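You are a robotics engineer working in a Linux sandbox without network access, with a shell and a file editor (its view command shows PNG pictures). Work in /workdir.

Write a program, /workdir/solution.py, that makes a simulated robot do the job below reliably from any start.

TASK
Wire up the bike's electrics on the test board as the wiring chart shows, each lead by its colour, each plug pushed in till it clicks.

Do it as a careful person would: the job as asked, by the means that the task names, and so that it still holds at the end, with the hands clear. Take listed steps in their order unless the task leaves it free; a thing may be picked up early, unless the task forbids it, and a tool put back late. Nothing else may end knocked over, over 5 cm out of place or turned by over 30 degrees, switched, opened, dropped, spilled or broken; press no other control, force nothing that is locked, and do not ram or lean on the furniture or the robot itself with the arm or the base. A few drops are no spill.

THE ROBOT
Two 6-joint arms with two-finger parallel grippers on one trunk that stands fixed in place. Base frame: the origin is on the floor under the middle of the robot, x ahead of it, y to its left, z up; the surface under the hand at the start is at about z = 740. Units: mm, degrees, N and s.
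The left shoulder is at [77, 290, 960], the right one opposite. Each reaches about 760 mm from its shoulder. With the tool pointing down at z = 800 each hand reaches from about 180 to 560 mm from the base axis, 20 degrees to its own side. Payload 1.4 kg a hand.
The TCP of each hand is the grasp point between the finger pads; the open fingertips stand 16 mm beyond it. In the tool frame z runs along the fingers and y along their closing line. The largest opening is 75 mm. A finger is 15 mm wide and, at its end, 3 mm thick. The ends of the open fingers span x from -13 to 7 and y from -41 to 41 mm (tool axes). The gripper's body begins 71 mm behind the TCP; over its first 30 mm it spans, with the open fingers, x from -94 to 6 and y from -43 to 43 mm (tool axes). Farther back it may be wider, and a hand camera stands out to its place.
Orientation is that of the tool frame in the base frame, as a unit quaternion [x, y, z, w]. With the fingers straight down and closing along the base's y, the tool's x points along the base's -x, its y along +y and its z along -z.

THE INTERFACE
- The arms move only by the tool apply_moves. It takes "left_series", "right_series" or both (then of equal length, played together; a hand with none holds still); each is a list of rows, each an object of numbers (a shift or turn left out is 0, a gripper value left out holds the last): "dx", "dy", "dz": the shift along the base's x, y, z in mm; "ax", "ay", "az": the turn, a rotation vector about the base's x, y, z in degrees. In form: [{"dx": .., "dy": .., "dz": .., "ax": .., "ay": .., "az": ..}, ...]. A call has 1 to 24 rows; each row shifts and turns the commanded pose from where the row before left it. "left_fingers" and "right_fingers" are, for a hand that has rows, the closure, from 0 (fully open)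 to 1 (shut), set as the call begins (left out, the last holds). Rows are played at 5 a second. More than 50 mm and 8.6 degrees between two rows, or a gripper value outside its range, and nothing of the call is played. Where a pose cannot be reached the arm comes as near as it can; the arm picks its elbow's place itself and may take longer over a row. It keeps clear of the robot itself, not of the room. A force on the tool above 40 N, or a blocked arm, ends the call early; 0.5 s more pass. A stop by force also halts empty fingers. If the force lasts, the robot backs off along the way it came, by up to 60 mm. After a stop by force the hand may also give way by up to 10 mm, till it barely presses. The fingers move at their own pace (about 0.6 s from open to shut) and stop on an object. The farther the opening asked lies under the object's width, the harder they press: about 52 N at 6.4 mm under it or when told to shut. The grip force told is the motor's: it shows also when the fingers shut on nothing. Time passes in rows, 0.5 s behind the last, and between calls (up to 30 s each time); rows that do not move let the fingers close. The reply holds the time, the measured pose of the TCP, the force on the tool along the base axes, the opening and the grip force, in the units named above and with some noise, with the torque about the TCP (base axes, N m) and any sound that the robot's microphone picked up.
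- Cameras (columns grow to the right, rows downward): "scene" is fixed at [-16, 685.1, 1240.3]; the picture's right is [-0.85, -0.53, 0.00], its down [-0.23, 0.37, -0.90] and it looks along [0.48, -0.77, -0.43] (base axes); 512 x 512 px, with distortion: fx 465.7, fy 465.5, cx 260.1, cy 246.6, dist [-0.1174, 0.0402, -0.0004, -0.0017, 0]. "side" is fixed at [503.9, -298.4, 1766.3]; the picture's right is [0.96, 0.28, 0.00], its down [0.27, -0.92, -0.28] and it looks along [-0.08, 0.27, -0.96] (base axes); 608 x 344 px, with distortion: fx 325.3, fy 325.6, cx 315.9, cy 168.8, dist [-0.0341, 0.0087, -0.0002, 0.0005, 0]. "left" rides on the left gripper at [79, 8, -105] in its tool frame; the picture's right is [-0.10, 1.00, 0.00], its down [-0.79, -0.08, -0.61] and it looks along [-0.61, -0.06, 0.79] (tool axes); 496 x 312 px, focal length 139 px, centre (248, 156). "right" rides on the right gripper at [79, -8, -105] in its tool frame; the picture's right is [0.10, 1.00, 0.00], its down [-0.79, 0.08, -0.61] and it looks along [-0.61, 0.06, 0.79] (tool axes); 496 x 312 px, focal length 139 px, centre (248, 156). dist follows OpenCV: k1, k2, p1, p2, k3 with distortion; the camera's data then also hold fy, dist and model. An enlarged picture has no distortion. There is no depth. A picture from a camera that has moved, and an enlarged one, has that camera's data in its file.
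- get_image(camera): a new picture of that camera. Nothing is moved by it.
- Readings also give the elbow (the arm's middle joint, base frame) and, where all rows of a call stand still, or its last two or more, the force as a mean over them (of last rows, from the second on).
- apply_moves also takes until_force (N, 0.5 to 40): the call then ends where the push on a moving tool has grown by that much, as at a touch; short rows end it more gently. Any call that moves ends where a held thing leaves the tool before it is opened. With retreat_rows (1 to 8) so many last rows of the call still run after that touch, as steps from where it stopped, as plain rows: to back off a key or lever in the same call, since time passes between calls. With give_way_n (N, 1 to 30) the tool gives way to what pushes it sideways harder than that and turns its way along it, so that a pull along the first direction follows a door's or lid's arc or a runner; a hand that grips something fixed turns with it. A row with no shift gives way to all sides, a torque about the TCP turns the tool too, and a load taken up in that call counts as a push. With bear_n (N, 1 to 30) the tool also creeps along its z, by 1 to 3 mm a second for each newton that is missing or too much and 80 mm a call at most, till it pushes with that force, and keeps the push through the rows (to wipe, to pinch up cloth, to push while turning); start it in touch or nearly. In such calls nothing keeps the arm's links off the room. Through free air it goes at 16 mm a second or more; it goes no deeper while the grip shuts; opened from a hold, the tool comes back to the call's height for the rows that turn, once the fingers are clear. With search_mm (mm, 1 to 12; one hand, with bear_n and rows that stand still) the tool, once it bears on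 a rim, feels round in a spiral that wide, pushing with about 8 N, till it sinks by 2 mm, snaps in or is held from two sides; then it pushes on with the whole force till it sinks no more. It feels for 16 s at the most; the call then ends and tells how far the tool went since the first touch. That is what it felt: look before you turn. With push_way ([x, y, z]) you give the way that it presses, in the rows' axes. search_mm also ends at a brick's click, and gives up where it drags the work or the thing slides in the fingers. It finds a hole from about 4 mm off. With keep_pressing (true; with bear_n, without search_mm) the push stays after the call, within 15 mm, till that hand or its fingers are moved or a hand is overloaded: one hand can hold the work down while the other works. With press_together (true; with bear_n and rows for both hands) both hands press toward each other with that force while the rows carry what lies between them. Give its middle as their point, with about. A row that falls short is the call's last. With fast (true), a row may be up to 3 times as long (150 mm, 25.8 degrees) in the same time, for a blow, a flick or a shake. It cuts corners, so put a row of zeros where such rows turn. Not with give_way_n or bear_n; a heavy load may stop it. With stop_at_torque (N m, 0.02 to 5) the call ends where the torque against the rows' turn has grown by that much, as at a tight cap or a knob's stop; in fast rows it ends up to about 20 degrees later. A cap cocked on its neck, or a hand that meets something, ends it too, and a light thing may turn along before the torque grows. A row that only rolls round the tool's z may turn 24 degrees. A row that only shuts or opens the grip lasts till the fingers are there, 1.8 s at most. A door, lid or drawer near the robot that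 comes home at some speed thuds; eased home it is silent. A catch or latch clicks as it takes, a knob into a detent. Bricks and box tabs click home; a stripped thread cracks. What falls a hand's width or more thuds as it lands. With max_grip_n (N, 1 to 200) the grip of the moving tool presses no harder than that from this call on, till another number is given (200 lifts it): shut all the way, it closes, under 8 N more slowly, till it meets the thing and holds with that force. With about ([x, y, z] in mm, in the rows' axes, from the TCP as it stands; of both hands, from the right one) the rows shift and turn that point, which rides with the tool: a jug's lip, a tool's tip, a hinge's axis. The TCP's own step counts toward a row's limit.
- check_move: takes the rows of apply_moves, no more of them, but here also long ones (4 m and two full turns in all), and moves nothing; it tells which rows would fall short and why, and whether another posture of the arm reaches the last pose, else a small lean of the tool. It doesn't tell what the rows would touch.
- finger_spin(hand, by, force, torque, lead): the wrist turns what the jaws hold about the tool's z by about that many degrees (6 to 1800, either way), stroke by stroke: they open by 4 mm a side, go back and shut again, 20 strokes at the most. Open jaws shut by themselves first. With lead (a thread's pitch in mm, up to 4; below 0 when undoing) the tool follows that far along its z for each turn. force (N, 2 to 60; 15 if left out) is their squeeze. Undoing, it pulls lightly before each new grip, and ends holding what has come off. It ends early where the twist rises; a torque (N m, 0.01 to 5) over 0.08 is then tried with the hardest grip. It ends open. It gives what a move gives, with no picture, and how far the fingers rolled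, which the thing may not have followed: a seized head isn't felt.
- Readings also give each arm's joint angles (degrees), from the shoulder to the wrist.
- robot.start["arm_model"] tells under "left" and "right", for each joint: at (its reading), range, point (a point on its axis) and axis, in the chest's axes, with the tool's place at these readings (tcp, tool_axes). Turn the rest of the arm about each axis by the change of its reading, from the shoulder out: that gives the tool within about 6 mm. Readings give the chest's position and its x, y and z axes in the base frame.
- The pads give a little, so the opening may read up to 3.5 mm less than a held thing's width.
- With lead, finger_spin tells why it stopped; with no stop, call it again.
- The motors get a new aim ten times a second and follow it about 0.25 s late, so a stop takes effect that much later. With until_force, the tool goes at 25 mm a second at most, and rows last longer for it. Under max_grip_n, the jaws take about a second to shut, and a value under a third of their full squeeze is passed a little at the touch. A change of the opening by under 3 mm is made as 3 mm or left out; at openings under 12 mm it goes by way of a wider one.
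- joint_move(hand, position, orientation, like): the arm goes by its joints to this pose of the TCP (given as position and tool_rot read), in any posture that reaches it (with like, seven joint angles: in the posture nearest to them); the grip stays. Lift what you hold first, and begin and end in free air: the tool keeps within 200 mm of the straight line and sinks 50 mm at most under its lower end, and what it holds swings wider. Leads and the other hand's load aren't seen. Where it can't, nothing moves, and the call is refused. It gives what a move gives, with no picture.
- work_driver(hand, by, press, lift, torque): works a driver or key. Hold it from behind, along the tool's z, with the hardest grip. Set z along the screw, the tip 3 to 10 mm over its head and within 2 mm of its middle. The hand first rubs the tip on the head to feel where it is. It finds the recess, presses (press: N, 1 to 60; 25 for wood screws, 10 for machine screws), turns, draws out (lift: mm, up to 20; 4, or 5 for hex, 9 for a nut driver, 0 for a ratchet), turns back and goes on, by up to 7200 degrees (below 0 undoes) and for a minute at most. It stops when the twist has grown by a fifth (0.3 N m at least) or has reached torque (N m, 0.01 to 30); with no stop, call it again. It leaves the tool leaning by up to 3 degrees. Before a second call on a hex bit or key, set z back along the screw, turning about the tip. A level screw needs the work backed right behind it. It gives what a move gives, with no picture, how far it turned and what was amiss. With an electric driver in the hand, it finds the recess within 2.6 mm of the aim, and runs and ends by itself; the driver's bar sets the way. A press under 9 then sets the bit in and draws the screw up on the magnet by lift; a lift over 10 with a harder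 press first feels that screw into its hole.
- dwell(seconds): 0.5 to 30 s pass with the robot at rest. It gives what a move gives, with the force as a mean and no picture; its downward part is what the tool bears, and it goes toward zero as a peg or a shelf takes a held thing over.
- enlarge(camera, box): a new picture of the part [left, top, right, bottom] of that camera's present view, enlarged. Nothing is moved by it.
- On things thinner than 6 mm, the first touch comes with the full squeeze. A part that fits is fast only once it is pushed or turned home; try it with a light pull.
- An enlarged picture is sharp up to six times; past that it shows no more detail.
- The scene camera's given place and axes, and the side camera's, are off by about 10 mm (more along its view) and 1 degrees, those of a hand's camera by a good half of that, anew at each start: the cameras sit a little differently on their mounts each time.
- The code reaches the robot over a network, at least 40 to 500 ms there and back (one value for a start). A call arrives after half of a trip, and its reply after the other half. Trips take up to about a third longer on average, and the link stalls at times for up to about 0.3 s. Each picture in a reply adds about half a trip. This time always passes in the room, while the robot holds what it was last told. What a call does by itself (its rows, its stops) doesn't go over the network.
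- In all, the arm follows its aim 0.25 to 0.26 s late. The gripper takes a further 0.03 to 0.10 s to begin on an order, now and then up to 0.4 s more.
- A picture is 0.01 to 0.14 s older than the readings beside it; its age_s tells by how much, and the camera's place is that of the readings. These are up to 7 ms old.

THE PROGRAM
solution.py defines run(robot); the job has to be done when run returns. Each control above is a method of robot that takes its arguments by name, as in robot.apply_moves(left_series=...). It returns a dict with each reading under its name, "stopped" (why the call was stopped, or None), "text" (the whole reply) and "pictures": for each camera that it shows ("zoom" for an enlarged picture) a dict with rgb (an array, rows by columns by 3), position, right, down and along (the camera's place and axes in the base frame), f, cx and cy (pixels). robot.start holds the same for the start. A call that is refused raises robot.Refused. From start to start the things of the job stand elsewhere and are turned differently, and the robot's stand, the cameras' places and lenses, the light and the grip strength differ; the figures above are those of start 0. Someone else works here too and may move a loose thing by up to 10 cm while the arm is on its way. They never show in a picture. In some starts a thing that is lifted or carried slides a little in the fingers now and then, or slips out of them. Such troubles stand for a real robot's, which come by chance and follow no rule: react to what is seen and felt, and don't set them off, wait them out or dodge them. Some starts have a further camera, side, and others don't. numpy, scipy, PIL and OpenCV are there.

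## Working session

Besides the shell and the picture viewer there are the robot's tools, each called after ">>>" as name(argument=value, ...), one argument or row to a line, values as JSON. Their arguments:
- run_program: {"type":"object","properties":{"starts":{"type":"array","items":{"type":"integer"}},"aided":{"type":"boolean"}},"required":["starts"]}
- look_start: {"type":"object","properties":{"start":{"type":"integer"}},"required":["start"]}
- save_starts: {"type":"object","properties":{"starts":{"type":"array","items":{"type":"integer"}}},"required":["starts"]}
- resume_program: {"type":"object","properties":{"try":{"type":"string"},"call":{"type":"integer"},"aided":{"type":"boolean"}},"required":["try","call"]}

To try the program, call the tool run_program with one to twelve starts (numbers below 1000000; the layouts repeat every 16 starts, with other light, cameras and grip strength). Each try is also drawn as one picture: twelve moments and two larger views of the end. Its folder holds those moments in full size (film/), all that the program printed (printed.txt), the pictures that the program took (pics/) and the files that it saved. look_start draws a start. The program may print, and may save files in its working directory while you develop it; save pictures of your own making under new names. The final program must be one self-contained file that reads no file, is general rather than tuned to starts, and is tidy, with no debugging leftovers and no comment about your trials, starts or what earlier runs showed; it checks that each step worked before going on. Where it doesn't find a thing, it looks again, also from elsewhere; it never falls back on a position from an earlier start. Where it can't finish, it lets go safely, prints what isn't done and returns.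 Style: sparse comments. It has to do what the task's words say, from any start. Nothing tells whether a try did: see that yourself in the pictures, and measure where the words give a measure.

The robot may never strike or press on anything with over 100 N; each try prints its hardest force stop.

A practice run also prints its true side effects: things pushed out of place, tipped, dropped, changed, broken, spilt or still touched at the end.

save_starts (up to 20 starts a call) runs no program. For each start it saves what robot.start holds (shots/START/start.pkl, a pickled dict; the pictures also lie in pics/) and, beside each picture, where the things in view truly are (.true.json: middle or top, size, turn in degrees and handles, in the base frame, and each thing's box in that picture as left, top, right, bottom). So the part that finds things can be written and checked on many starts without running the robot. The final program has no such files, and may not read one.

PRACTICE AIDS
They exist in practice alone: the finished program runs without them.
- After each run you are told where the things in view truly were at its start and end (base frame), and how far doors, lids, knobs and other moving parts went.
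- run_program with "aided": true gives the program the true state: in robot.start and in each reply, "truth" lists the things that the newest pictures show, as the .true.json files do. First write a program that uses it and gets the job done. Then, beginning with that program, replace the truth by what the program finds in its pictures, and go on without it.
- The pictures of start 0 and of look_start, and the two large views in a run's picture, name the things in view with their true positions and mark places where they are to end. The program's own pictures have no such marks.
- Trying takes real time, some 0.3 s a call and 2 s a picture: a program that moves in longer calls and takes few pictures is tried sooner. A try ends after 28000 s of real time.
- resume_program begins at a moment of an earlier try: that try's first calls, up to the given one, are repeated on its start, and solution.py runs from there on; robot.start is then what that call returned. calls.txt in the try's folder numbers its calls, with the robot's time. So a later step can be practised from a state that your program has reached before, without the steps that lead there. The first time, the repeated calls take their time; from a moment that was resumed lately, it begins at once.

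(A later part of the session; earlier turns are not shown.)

View /workdir/v/a.png

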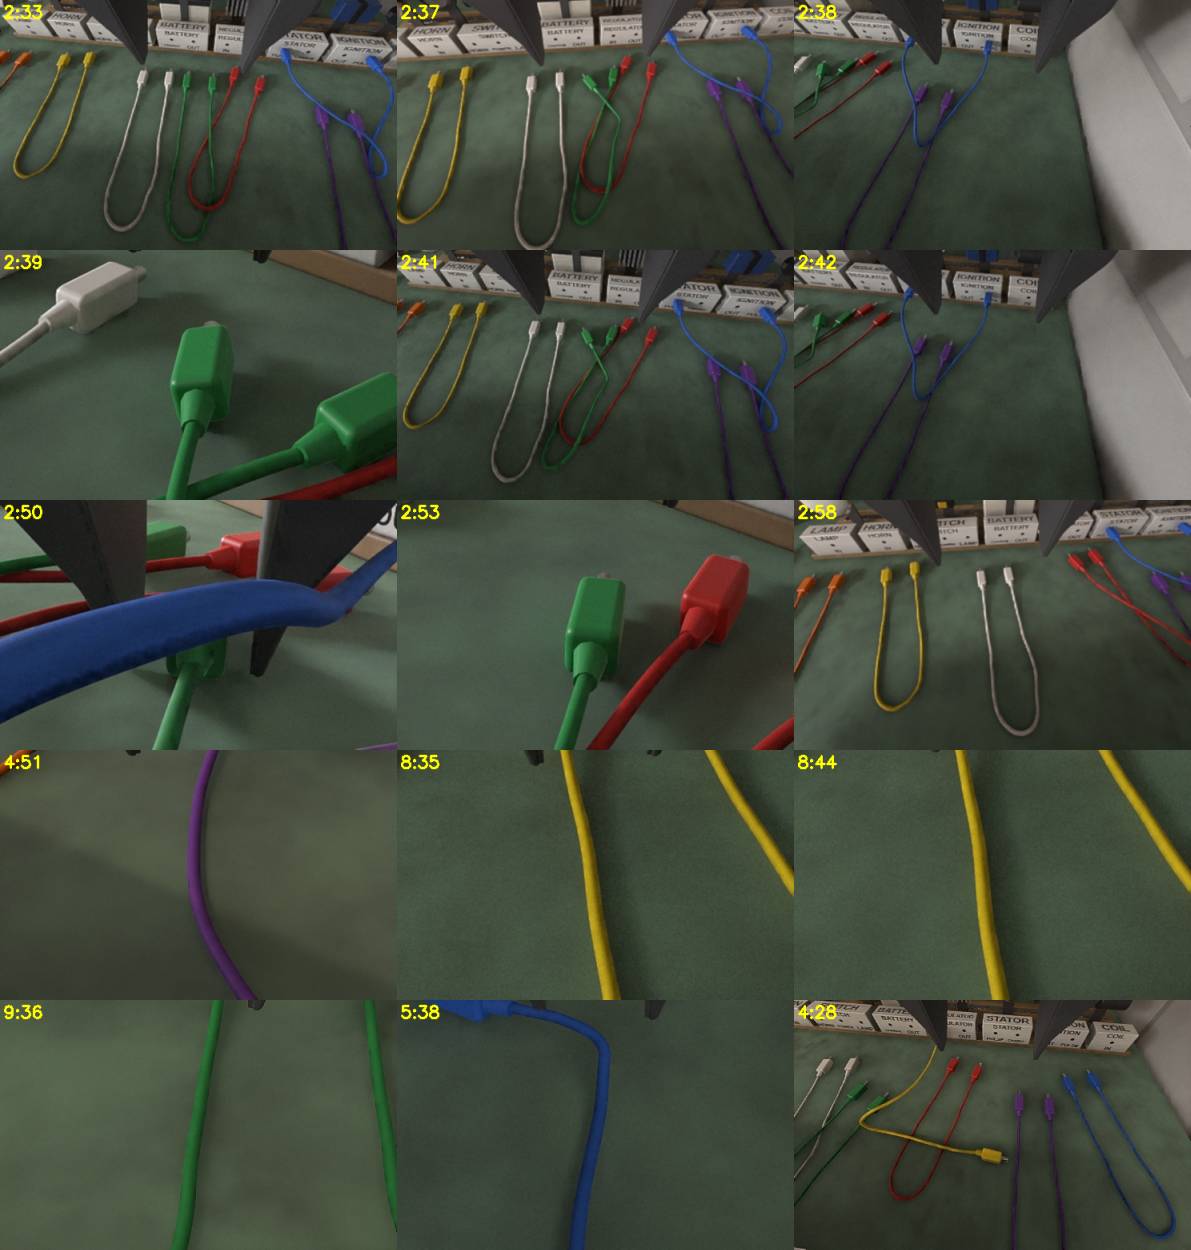

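```bash
cd /workdir && cat mk.sh && wc -l src/*.py dev/*.py && cat src/10_base.py src/40_arm.py
```

```text
#!/bin/bash
cat src/*.py "$@" dev/log.py > solution.py
python3 -c "import ast;ast.parse(open('solution.py').read())"
   239 src/10_base.py
   207 src/20_board.py
   291 src/30_plug.py
   163 src/40_arm.py
    90 src/50_survey.py
   224 src/60_hand.py
   299 src/70_job.py
     9 dev/e1.py
    23 dev/e2.py
    39 dev/e3.py
    27 dev/e4.py
    89 dev/e5.py
     9 dev/e6.py
    28 dev/e7.py
   101 dev/e8.py
    45 dev/log.py
    11 dev/state.py
    38 dev/survey.py
    27 dev/x1.py
    37 dev/x2.py
    33 dev/x3.py
    30 dev/x4.py
    26 dev/x5.py
  2085 total
"""Wires the test board: reads the chart, then plugs each lead into the two sockets of its colour."""
import collections
import contextlib
import copy
import itertools

import cv2
import numpy as np
from scipy import ndimage
from scipy.optimize import least_squares
from scipy.signal import find_peaks
from scipy.spatial.transform import Rotation

HANDS = ('left', 'right')
SIDE = {'left': 1, 'right': -1}
UP = np.array([0., 0., 1.])
WIDTH, HEIGHT = 496, 312
FOCAL = 138.8
BENCH = 740.

# The board: sockets along its front, from the lamp's end.
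SOCKETS = np.array([0, 90.3, 157.8, 200.75, 243.75, 305, 348, 413.25, 456.25, 518.9, 561.9, 624.4, 667.4, 742.3])
SOCKET_HEIGHT = 38.
HOLE_RADIUS = 3.25
WALL_GAP = 85.
# The fingertip corner that the hand camera sees outermost: x, y beyond the pad, z (tool frame).
TIP = np.array([6.5, 3.2, 14.7])
TOE = np.array([5.6, 0., 15.6])


class Trouble(Exception):
    """A step did not work out."""


def unit(v):
    return v / np.linalg.norm(v, axis=-1, keepdims=True)


def rot(vector):
    return Rotation.from_rotvec(vector).as_matrix()


def rot_log(matrix):
    return Rotation.from_matrix(matrix).as_rotvec()


def turn(axis, degrees):
    return rot(np.eye(3)['xyz'.index(axis)] * np.radians(degrees))


def wrap(degrees):
    return (degrees + 180) % 360 - 180


def heading(v):
    return np.degrees(np.arctan2(v[1], v[0]))


def way(degrees):
    return np.array([np.cos(np.radians(degrees)), np.sin(np.radians(degrees)), 0.])


def pose(position, axes):
    out = np.zeros(np.shape(axes)[:-2] + (4, 4))
    out[..., :3, :3], out[..., :3, 3], out[..., 3, 3] = axes, position, 1
    return out


def nudge(six):
    return pose(six[:3], rot(np.radians(six[3:6])))


def difference(a, b):
    return np.r_[a[:3, 3] - b[:3, 3], np.degrees(rot_log(a[:3, :3] @ b[:3, :3].T))]


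def displaced(frame, step):
    return pose(frame[:3, 3] + step[:3], rot(np.radians(step[3:])) @ frame[:3, :3])


def shifted(frame, shift):
    return pose(frame[:3, 3] + shift, frame[:3, :3])


def distance(a, b):
    return np.linalg.norm(a[:2, 3] - b[:2, 3])


def inverse(frame):
    return np.linalg.inv(frame)


def apply(frame, points):
    return np.asarray(points, float) @ frame[:3, :3].T + frame[:3, 3]


def tool(position, yaw, tilt, lean=0.):
    """Tool pose with the fingers tilted from straight down toward the heading yaw, and leaned to its left."""
    return pose(position, turn('z', yaw) @ turn('x', lean) @ turn('y', -tilt) @ np.diag([-1., 1., -1.]))


def sample(image, points):
    flat = np.asarray(points, np.float32).reshape(-1, 2) - np.float32(.5)
    count = len(flat)
    grid = np.zeros(((count // 512 + 1) * 512, 2), np.float32)
    grid[:count] = flat
    out = cv2.remap(image, grid.reshape(-1, 512, 2), None, cv2.INTER_LINEAR, borderMode=cv2.BORDER_REPLICATE)
    return out.reshape((-1,) + image.shape[2:])[:count].reshape(np.shape(points)[:-1] + image.shape[2:])


def inside(points, margin=0):
    return ((points > margin) & (points < [WIDTH - margin, HEIGHT - margin])).all(-1)


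class Chain:
    """Kinematics of one arm."""
    JOINTS = [0, 1, 3, 4, 5, 6]

    def __init__(self, start, hand):
        model, origin = start['arm_model'][hand], np.array(start['chest position'])
        self.at = np.radians(model['at'])[self.JOINTS]
        self.range = np.radians(model['range'])[self.JOINTS]
        self.point = np.array(model['point'])[self.JOINTS] + origin
        self.axis = unit(np.array(model['axis'])[self.JOINTS])
        self.cross = np.array([np.cross(np.eye(3), a) for a in self.axis])
        self.home = pose(model['tcp'] + origin, Rotation.from_matrix(np.transpose(model['tool_axes'])).as_matrix())

    def links(self, q):
        angle = (np.asarray(q) - self.at)[..., None, None]
        axes = np.eye(3) + np.sin(angle) * self.cross + (1 - np.cos(angle)) * (self.cross @ self.cross)
        frames = pose(self.point - (axes @ self.point[..., None])[..., 0], axes)
        for j in range(1, 6):
            frames[..., j, :, :] = frames[..., j - 1, :, :] @ frames[..., j, :, :]
        return frames

    def forward(self, q):
        return self.links(q)[..., 5, :, :] @ self.home

    def joints(self, q):
        frames = self.links(q)
        return (np.einsum('jab,jb->ja', frames[:, :3, :3], self.point) + frames[:, :3, 3],
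                np.einsum('jab,jb->ja', frames[:, :3, :3], self.axis), frames[5] @ self.home)

    def solve(self, target, q=None):
        """Joint angles for a pose, and by how much they miss it."""
        q = np.radians([20., 25, 100, 50, 90, 0]) if q is None else q
        weight = np.array([1, 1, 1, 200, 200, 200.])
        for _ in range(40):
            points, axes, now = self.joints(q)
            error = np.r_[target[:3, 3] - now[:3, 3], rot_log(target[:3, :3] @ now[:3, :3].T)] * weight
            if np.linalg.norm(error) < .05:
                break
            jac = np.r_[np.cross(axes, now[:3, 3] - points).T, axes.T] * weight[:, None]
            step = jac.T @ np.linalg.solve(jac @ jac.T + 100 * np.eye(6), error)
            q = np.clip(q + step * min(1, .4 / np.abs(step).max()), *self.range.T)
        return q, np.linalg.norm(error)


class Geometry:
    """What one arm's readings mean: errors of its tool, camera seat, base and joints."""
    TOOL, SEAT, BASE, JOINTS = slice(0, 6), slice(6, 12), slice(12, 15), slice(15, 33)
    SPREAD = np.array([5, 4, 5, .3, .3, .3] + [7, 7, 9, .6, .6, .6] + [3, 3, 4] + [1, 1, 1, 2.5, 2.5, 2.5] + [.3] * 12)

    def __init__(self, start, hand):
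        self.hand, self.chain = hand, Chain(start, hand)
        self.errors = np.zeros(len(self.SPREAD))
        picture = start['pictures'][hand]
        self.mount = inverse(read_pose(start, hand)) @ camera_pose(picture)
        self.white = np.percentile(np.reshape(picture['rgb'], (-1, 3)), 95, axis=0)

    def joint_errors(self, q, errors):
        offset, sine, cosine = errors[self.JOINTS].reshape(3, 6)
        return np.radians(offset + sine * np.sin(2 * q) + cosine * np.cos(2 * q))

    def true_tool(self, read, q, errors=None):
        e = self.errors if errors is None else errors
        moved = self.chain.forward(q + self.joint_errors(q, e)) @ inverse(self.chain.forward(q))
        return pose(e[self.BASE], np.eye(3)) @ moved @ read @ nudge(e[self.TOOL])

    def flange(self, target):
        return pose(-self.errors[self.BASE], np.eye(3)) @ target @ inverse(nudge(self.errors[self.TOOL]))

    def reading_at(self, target):
        flange = self.flange(target)
        true, _ = self.chain.solve(flange)
        q = true - self.joint_errors(true - self.joint_errors(true, self.errors), self.errors)
        return self.chain.forward(q) @ inverse(self.chain.forward(true)) @ flange

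    def seat(self, errors=None):
        e = (self.errors if errors is None else errors)[self.SEAT]
        return pose(self.mount[:3, 3] + e[:3], rot(np.radians(e[3:])) @ self.mount[:3, :3])


class View:
    """A hand camera's picture with the arm's state."""

    def __init__(self, picture, geometry, reading):
        hand = geometry.hand
        self.geometry, self.rgb = geometry, np.asarray(picture['rgb'])
        self.f, self.centre = picture['f'], np.array([picture['cx'], picture['cy']])
        self.q = np.radians(reading[hand + '_joint angles'])[Chain.JOINTS]
        self.opening = reading[hand + '_grip_width']
        self.read = camera_pose(picture) @ inverse(geometry.mount)
        self.holes, self.tips, self.shades = {}, None, None
        self.update()

    def update(self):
        self.tool = self.geometry.true_tool(self.read, self.q)
        self.camera = self.tool @ self.geometry.seat()

    def project(self, points):
        local = (np.asarray(points) - self.camera[:3, 3]) @ self.camera[:3, :3]
        return local[..., :2] / np.maximum(local[..., 2:], 1.) * self.f + self.centre

    def scale(self, point):
        return self.f / max((point - self.camera[:3, 3]) @ self.camera[:3, 2], 1.)

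    def flat(self, pixels):
        return (np.asarray(pixels, float) - self.centre) / self.f

    def rays(self, pixels):
        xy = self.flat(pixels)
        return np.concatenate([xy, np.ones_like(xy[..., :1])], -1) @ self.camera[:3, :3].T

    def on_level(self, pixels, z):
        rays = self.rays(pixels)
        return self.camera[:3, 3] + rays * (z - self.camera[2, 3]) / np.minimum(rays[..., 2:], -1e-3)

    def grey(self):
        return cv2.cvtColor(self.rgb, cv2.COLOR_RGB2GRAY).astype(np.float32)


def read_pose(reading, hand):
    return pose(reading[hand + '_position'], Rotation.from_quat(reading[hand + '_tool_rot']).as_matrix())


def camera_pose(picture):
    axes = np.c_[picture['right'], picture['down'], picture['along']]
    return pose(picture['position'], Rotation.from_matrix(axes).as_matrix())


class Arm:
    """One arm, moved in terms of where its tool truly is."""
    STIFFNESS = np.array([80, 80, 80, 15, 10, 10.])
    THICKNESS = 66.

    def __init__(self, rig, hand):
        self.rig, self.hand, self.side = rig, hand, SIDE[hand]
        self.geometry = Geometry(rig.reading, hand)
        self.chain = self.geometry.chain
        self.aim = self.read

    @property
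    def read(self):
        return read_pose(self.rig.reading, self.hand)

    @property
    def q(self):
        return np.radians(self.rig.reading[self.hand + '_joint angles'])[Chain.JOINTS]

    @property
    def tool(self):
        return self.geometry.true_tool(self.read, self.q)

    @property
    def opening(self):
        return self.rig.reading[self.hand + '_grip_width']

    def reaches(self, *targets):
        for target in targets:
            true, miss = self.chain.solve(self.geometry.flange(target))
            q = true - self.geometry.joint_errors(true, self.geometry.errors)
            slack = min((q - self.chain.range[:, 0]).min(), (self.chain.range[:, 1] - q).min())
            if miss > 1 or slack < .1 or self.chain.joints(true)[0][2:, 1].min() < self.rig.wall + self.THICKNESS:
                return False
        return True

    def within_reach(self, target):
        """The pose itself, or one nearer to the place in front of the shoulder."""
        inward = ([330, self.chain.point[0, 1], target[2, 3]] - target[:3, 3]) / 16
        return next((near for near in (shifted(target, k * inward) for k in range(17)) if self.reaches(near)), target)

    def aloft(self, hook, place):
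        """The pose that has a point of the tool at a place: the higher that is, the more level the fingers."""
        rise = np.clip((place[2] - BENCH - 50) / 410, 0, 1)
        hand = tool([0, 0, 0], heading(place - self.chain.point[0]) * min(3 * rise, 1), 35 + 53 * rise)
        return shifted(hand, place - hand[:3, :3] @ hook)

    def look(self, box):
        picture = self.rig.robot.enlarge(camera=self.hand, box=[int(b) for b in box])['pictures']['zoom']
        return View(picture, self.geometry, self.rig.reading)

    def look_at(self, points, margin):
        """An enlarged picture that holds the points with a margin in millimetres."""
        local = apply(inverse(self.tool @ self.geometry.seat()), np.reshape(points, (-1, 3)))
        depth = np.maximum(local[:, 2:], 20)
        pixels = local[:, :2] / depth * FOCAL + [WIDTH / 2, HEIGHT / 2]
        low, high = (pixels - margin * FOCAL / depth).min(0), (pixels + margin * FOCAL / depth).max(0)
        size = np.array([WIDTH, HEIGHT]) * np.clip(((high - low) / [WIDTH, HEIGHT]).max(), .17, 1)
        corner = np.clip((low + high - size) / 2, 0, [WIDTH, HEIGHT] - size)
        return self.look(np.r_[corner, corner + size].round())

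    def move(self, *targets, **options):
        self.rig.play({self: [self.geometry.reading_at(t) for t in targets]}, **options)

    def travel(self, target, **options):
        """Goes there over plugs and cords."""
        ends = [self.tool, target] if distance(self.tool, target) > 30 else []
        self.move(*[shifted(end, UP * (BENCH + 80 - end[2, 3])) for end in ends if end[2, 3] < BENCH + 80], target, **options)

    def sweep(self, targets):
        """Passes through the poses, gathering and losing speed over one swing of a hanging lead."""
        path = [self.aim] + [self.geometry.reading_at(t) for t in targets]
        gaps = np.array([difference(b, a) for a, b in zip(path, path[1:])])
        ends = np.r_[0, np.cumsum(np.maximum(np.linalg.norm(gaps[:, :3], axis=1) / 46, np.linalg.norm(gaps[:, 3:], axis=1) / 8) + 1e-6)]
        count = int(max(min(1.5 * ends[-1] + 7, 24), ends[-1] + 7.5, 13))
        speed = np.minimum(np.minimum(np.arange(count), np.arange(count)[::-1]) + .5, 6.3)
        places = np.interp(np.cumsum(speed) / speed.sum() * ends[-1], ends, np.arange(len(ends)))
        legs = np.minimum(places.astype(int), len(gaps) - 1)
        self.rig.play({self: [displaced(path[k], gaps[k] * (t - k)) for k, t in zip(legs, places)]}, pace=49, still=0)

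    def glide(self, target, **options):
        """A short step from free air that keeps what has been learnt about sag and friction."""
        self.rig.play({self: [displaced(self.aim, difference(self.geometry.reading_at(target), self.read))]}, **options)

    def settle(self, target, within=1., tries=2):
        for _ in range(tries):
            gap = difference(target, self.tool)
            if np.linalg.norm(gap[:3]) < within and np.linalg.norm(gap[3:]) < 1.5 * within:
                break
            self.glide(target)

    def grip(self, opening):
        self.rig.play({self: []}, still=4, opening=opening)

    def push(self, start, point, direction, forces, advances):
        """Presses a point of the tool straight along a direction, in spite of the soft wrist. Tells if it clicked."""
        path = []
        for force, advance in zip(forces, advances):
            base = shifted(start, advance * direction)
            q, _ = self.chain.solve(base, self.q)
            points, axes, now = self.chain.joints(q)
            torque = np.cross(axes, apply(now, point) - points) @ direction * force / 1000
            path.append(self.chain.forward(q + torque / self.STIFFNESS) @ inverse(now) @ base)
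        self.rig.send({self: rows_through([self.aim] + path, 49) + [np.zeros(6)] * 2})
        return 'snap' in self.rig.heard and 'pop' not in self.rig.heard


def rows_through(path, pace):
    rows = []
    for start, end in zip(path, path[1:]):
        gap = difference(end, start)
        count = int(max(np.linalg.norm(gap[:3]) / pace, np.linalg.norm(gap[3:]) / 8.3)) + 1
        rows += [gap / count] * count
    return rows


class Rig:
    """The robot's two arms and its latest reading."""

    def __init__(self, robot):
        self.robot, self.reading = robot, robot.start
        self.arms = [Arm(self, hand) for hand in HANDS]
        self.wall, self.heard, self.popped = -np.inf, '', False

    def send(self, steps, **options):
        """Plays rows. Returns why they were cut short, if they were."""
        self.heard = ''
        for first in range(0, max(len(rows) for rows in steps.values()), 24):
            part = {arm: rows[first:first + 24] for arm, rows in steps.items()}
            series = {arm.hand + '_series': [dict(zip(('dx', 'dy', 'dz', 'ax', 'ay', 'az'), map(float, row))) for row in rows]
                      for arm, rows in part.items()}
            try:
                self.reading = self.robot.apply_moves(**series, **options)
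            except self.robot.Refused as refusal:
                raise Trouble(str(refusal))
            self.heard += str(self.reading.get('heard'))
            self.popped |= 'pop' in self.heard
            hitch = self.reading['stopped'] or next((key for key in self.reading if 'out of reach' in key), None)
            for arm, rows in part.items():
                for row in rows:
                    arm.aim = displaced(arm.aim, row)
                if hitch:
                    arm.aim = arm.read
            if hitch:
                return hitch
        return None

    def play(self, paths, pace=40., still=1, opening=None):
        """Leads the arms through the poses, given as readings."""
        steps = {arm: rows_through([arm.aim] + path, pace) for arm, path in paths.items()}
        total = max(len(rows) for rows in steps.values()) + still
        fingers = {} if opening is None else {arm.hand + '_fingers': 1 - opening / 75 for arm in paths}
        hitch = self.send({arm: rows + [np.zeros(6)] * (total - len(rows)) for arm, rows in steps.items()}, **fingers)
        for arm in paths:
            if np.linalg.norm(difference(arm.aim, arm.read)[:3]) > 40:
                arm.aim, hitch = arm.read, f'the {arm.hand} arm did not follow'
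        if hitch:
            raise Trouble(hitch)

    def mirrored(self, x, y, z, tilt):
        self.play({arm: [arm.geometry.reading_at(tool([x, arm.side * y, z], 0, tilt))] for arm in self.arms}, opening=75)
```

```bash
cd /workdir && cat src/60_hand.py
```

```text
TILT, BITE, OPENING, HOVER = 35., -8.5, 25., 45.
SOCKET_BOX = [168, 85, 328, 186]
# Points of the fingers' front edges, the gripper's body and its camera (tool frame).
GRIPPER = np.array([[x, side * y, z] for side in (-1, 1) for x, y, z in
                    ((6, 16, 16), (-7, 16, 16), (-25, 20, -2), (-50, 28, -27), (-94, 43, -71), (6, 43, -71), (-94, 45, -110), (95, 25, -110))])
# What hangs from the fingers: the point of the tool that it hangs from, and its length down to the pin.
Load = collections.namedtuple('Load', 'hook length')


def over(thing, height=0., bite=BITE, tilt=TILT):
    """The tool's pose with its toes beside a plug or cord on the bench."""
    hand = tool([0, 0, 0], heading(thing[:3, 0]), tilt)
    return shifted(hand, np.r_[apply(thing, [bite, 0, 0])[:2], BENCH + height] - hand[:3, :3] @ TOE)


LYING = pose([0, 0, BENCH + BODY[2]], np.eye(3))
HELD = inverse(over(LYING)) @ LYING
WHOLE_LEAD = Load(apply(HELD, TAIL - [7, 0, 0]), CORD + 38)


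class Hands(Station):
    """Takes plugs and cords up, lays them down and plugs them in."""

    def __init__(self, robot):
        super().__init__(robot)
        self.filled = set()
        self.held = None

    def clear(self, hand):
        x, y, z = apply(inverse(self.world.frame()) @ hand, GRIPPER).T
        return not (((x > -12) & (z < 18)) | ((x > -4) & (z < 58)) | ((x > 22) & (z < 200)) | (y < 15 - SOCKETS[-1] / 2 - WALL_GAP)).any()

    def can_take(self, arm, thing, **grasp):
        return self.clear(over(thing, **grasp)) and arm.reaches(over(thing, **grasp), over(thing, HOVER + 25, **grasp))

    def facing(self, hole, gap, held):
        """The tool's pose with the held plug's pin that far in front of a hole."""
        tip = pose(hole - gap * way(self.world.facing), turn('z', self.world.facing))
        return tip @ pose(-PIN_TIP, np.eye(3)) @ inverse(held)

    def serves(self, arm, socket):
        hole = self.world.sockets()[socket]
        return arm.reaches(self.facing(hole, -35, HELD), shifted(self.facing(hole, 60, HELD), 35 * UP))

    def recognise(self, arm, colour, plug):
        """Looks closely at a plug from above it."""
        view = arm.look_at(plug[:3, 3], 32)
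        seen, share = settle_on(view, colour, plug, 7.)
        if share < .7:
            others = [(p.pose, p.score) for p in find_plugs(view, self.world, [colour]) if distance(p.pose, plug) < 40]
            seen, share = max(others + [(seen, share)], key=lambda pair: pair[1])
        note('close', colour=colour, plug=seen, share=share, moved=difference(seen, plug), crowding=crowding(view, colour, seen))
        if share < .45:
            raise Trouble(f'no {colour} plug there')
        return Plug(colour, seen, share, crowding(view, colour, seen))

    def hover(self, arm, plug):
        for _ in range(3):
            arm.travel(over(plug.pose, HOVER), opening=OPENING, still=2)
            before, plug = plug, self.recognise(arm, plug.colour, plug.pose)
            change = difference(plug.pose, before.pose)
            if not self.can_take(arm, plug.pose):
                break
            if np.linalg.norm(change[:2]) < 15 and abs(change[5]) < 15:
                return plug
        raise Trouble(f'the {plug.colour} plug lies otherwise than expected')

    def touch_down(self, arm, colour, plug):
        """Sets the toes on the bench beside a plug. Returns its pose and whether it lies flat."""
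        arm.move(over(plug, 18), pace=15)
        for _ in range(3):
            arm.settle(over(plug, 18), 1.5)
            free = arm.aim
            arm.glide(over(plug, -6), pace=4, still=2)
            toe = apply(arm.tool, TOE)[2]
            view = arm.look_at(apply(arm.tool, HELD[:3, 3]), 22)
            seen, share = fit_plug([view], colour, plug, lying(toe, 3.), 5.)
            pitch, rise = np.degrees(seen[2, 0]) + .8, seen[2, 3] - BODY[2] - .5 - toe
            flat = abs(pitch) < 3 and abs(rise) < 2
            if flat:
                seen, share = fit_plug([view], colour, seen, lying(toe, .15), 3.)
            off = (over(seen)[:3, 3] - arm.tool[:3, 3]) @ plug[:3, :3]
            note('touch', colour=colour, toe=toe - BENCH, pitch=pitch, rise=rise, share=share, off=off, plug=seen)
            if share < .4 or toe > BENCH + 6.5 or rise < -5.5:
                break
            if flat and abs(toe - BENCH) < 3.2:
                self.world.touches.append((arm.geometry, arm.read, arm.q))
            if -4 < off[0] < 3.5 and abs(off[1]) < 4.5:
                return seen, flat or (abs(pitch) < 8 and abs(rise) < 3)
            plug = seen
            self.rig.play({arm: [free]}, pace=12)
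        raise Trouble(f'the fingers did not get down beside the {colour} plug')

    def pick(self, arm, plug, tolerance):
        """Takes a plug. Tells whether that hold will do for plugging in."""
        plug = self.hover(arm, plug)
        if plug.crowding > tolerance:
            raise Trouble(f'something lies on or beside the {plug.colour} plug')
        seen, firm = self.touch_down(arm, plug.colour, plug.pose)
        arm.grip(0)
        note('shut', opening=arm.opening)
        if not 10.5 < arm.opening < 13.6:
            raise Trouble(f'the fingers did not close on the {plug.colour} plug alone')
        held = inverse(arm.tool) @ seen
        self.held = pose(held[:3, 3] * [1, 0, 1], turn('y', np.degrees(np.arctan2(-held[2, 0], held[0, 0]))))
        arm.move(shifted(arm.tool, 30 * UP - 10 * seen[:3, 0]), pace=15, still=0)
        self.still_holds(arm)
        return firm

    def pinch(self, arm, colour, cord, tilt):
        """Takes a cord where it lies on the bench."""
        arm.travel(over(cord, HOVER, 0, tilt), opening=OPENING - 3, still=2)
        view = arm.look_at(cord[:3, 3], 32)
        across = np.arange(-14, 14.1, .5)
        line = showing(view, colour, cord, patch((-4, 0, 4), across, 0)).reshape(3, -1).mean(0)
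        line = ndimage.uniform_filter1d(line, 7) * (1 - (across / 30) ** 2)
        note('cord', colour=colour, cord=cord, best=line.max(), shift=across[line.argmax()])
        if line.max() < .4:
            raise Trouble(f'no {colour} cord there')
        cord = cord @ pose([0, across[line.argmax()], 0], np.eye(3))
        arm.move(over(cord, 16, 0, tilt), pace=15)
        arm.settle(over(cord, 16, 0, tilt), 1.5)
        arm.glide(over(cord, -5, 0, tilt), pace=4, still=2)
        arm.grip(0)
        shut = arm.opening
        arm.move(shifted(arm.tool, 25 * UP), pace=12, still=0)
        note('shut', opening=shut, lifted=arm.opening)
        if not .6 < arm.opening < 5:
            raise Trouble(f'the fingers did not close on the {colour} cord alone')

    def still_holds(self, arm):
        if not 10.5 < arm.opening < 13.6:
            self.held = None
            raise Trouble('the plug slipped from the fingers')

    def let_go(self, arm):
        back = -unit(arm.tool[:3, 2] * [1, 1, 0] + 1e-6)
        self.held = None
        arm.grip(max(OPENING, arm.opening + 8))
        arm.move(shifted(arm.tool, 20 * UP + 4 * back), shifted(arm.tool, 50 * UP + 10 * back), pace=15, still=0)

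    def lay_down(self, arm, spot):
        target = spot @ inverse(self.held)
        target = shifted(target, UP * max(0, BENCH - apply(target, TOE)[2]))
        arm.travel(shifted(target, 35 * UP - 25 * spot[:3, 0]), pace=25, still=0)
        arm.move(shifted(target, 8 * UP), pace=12)
        arm.glide(shifted(target, -2 * UP), pace=4)
        self.let_go(arm)

    def landing(self, arm, load, spot):
        """The way that lays a hanging plug on a spot, pin toward the board, and its cord behind it."""
        foot, back = apply(spot, PIN_TIP + [8, 0, -BODY[2]]), -way(self.world.facing)
        run = min(load.length - 35, 170, foot[0] - 290)
        steps = [(-12, 55), (0, 0)] + [(k * (run + 10), -k * run) for k in (.5, 1)]
        return [arm.aloft(load.hook, foot + far * back + (load.length + high) * UP) for far, high in steps]

    def hoist(self, arm, load, foot, spot):
        """Lifts a load clear of all other cords, straight above its foot, and lands it on a spot."""
        start = apply(arm.tool, load.hook)
        top = np.array([np.clip(foot[0], 340, self.world.board[0] - 60), foot[1], BENCH + load.length + 55])
        arm.sweep([arm.within_reach(arm.aloft(load.hook, start + k * (top - start))) for k in (.3, .55, .8, 1)])
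        note('hoisted', opening=arm.opening, hook=apply(arm.tool, load.hook), hand=arm.hand)
        if self.held is not None:
            self.still_holds(arm)
        path = self.landing(arm, load, spot)
        arm.sweep(path[:1])
        note('hanging', opening=arm.opening, hook=apply(arm.tool, load.hook), hand=arm.hand)
        arm.sweep(path[1:])
        note('landed', opening=arm.opening, spot=spot, hand=arm.hand)
        if self.held is not None:
            self.still_holds(arm)

    def sight(self, arm, socket):
        """Brings the held plug before a socket and returns where that is."""
        hole = self.world.sockets()[socket]
        arm.travel(shifted(self.facing(hole, 60, self.held), 25 * UP), pace=25, still=0)
        arm.move(self.facing(hole, 30, self.held), pace=15)
        self.still_holds(arm)
        arm.settle(self.facing(hole, 28, self.held), tries=1)
        view = arm.look(SOCKET_BOX)
        self.world.sight(view, 6, self.filled)
        self.world.fit()
        note('sight', socket=socket, holes=list(view.holes), shift=self.world.locate(view, socket) - hole, held=self.held)
        return self.world.locate(view, socket)

    def plug_in(self, arm, socket):
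        """Feels the held plug into a socket and pushes it home. Tells if it clicked."""
        hole, held = self.sight(arm, socket), self.held
        pin, ahead = apply(held, PIN_TIP), way(self.world.facing)

        def depth():
            return (apply(arm.tool, pin) - hole) @ ahead

        for number, (left, up) in enumerate(((0, 0), (0, 2), (0, -2), (2, 0), (-2, 0), (0, 4))):
            aim = hole + left * way(self.world.facing + 90) + up * UP
            arm.move(self.facing(aim, 12, held), pace=10)
            arm.settle(self.facing(aim, 11, held))
            trace = []
            for gap in (7.5, 4.5, 1.5, -1.5):
                arm.glide(self.facing(aim, gap, held))
                trace.append((apply(arm.tool, pin) - hole) @ self.world.frame()[:3, :3])
            forces = np.array([1, 2, 4, 6, 8, 10])
            clicked = arm.push(arm.aim, pin, ahead, forces, .4 * forces + np.minimum(forces, 2.5))
            trace.append((apply(arm.tool, pin) - hole) @ self.world.frame()[:3, :3])
            probe, load = depth(), 10
            for peak in (29, 33, 36):
                if not clicked and depth() > ((2.3 if number == 0 else .5) if load else 4):
                    up_ramp, down_ramp = np.r_[np.linspace(load + 2.5, peak, 8), peak, peak], np.linspace(peak - 3.5, 0, 8)
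                    forces = np.r_[up_ramp, down_ramp]
                    clicked = arm.push(arm.read, pin, ahead, forces, .4 * (forces - load) + np.r_[2 + 0 * up_ramp, 4 + 0 * down_ramp])
                    trace.append((apply(arm.tool, pin) - hole) @ self.world.frame()[:3, :3])
                    load = 0
            note('try', socket=socket, aim=(left, up), trace=trace, clicked=clicked, stopped=self.rig.reading['stopped'])
            if clicked:
                self.filled.add(socket)
                self.let_go(arm)
                return True
            self.still_holds(arm)
            if probe < -3:
                break
        arm.move(self.facing(hole, 25, held), pace=10)
        return False
```

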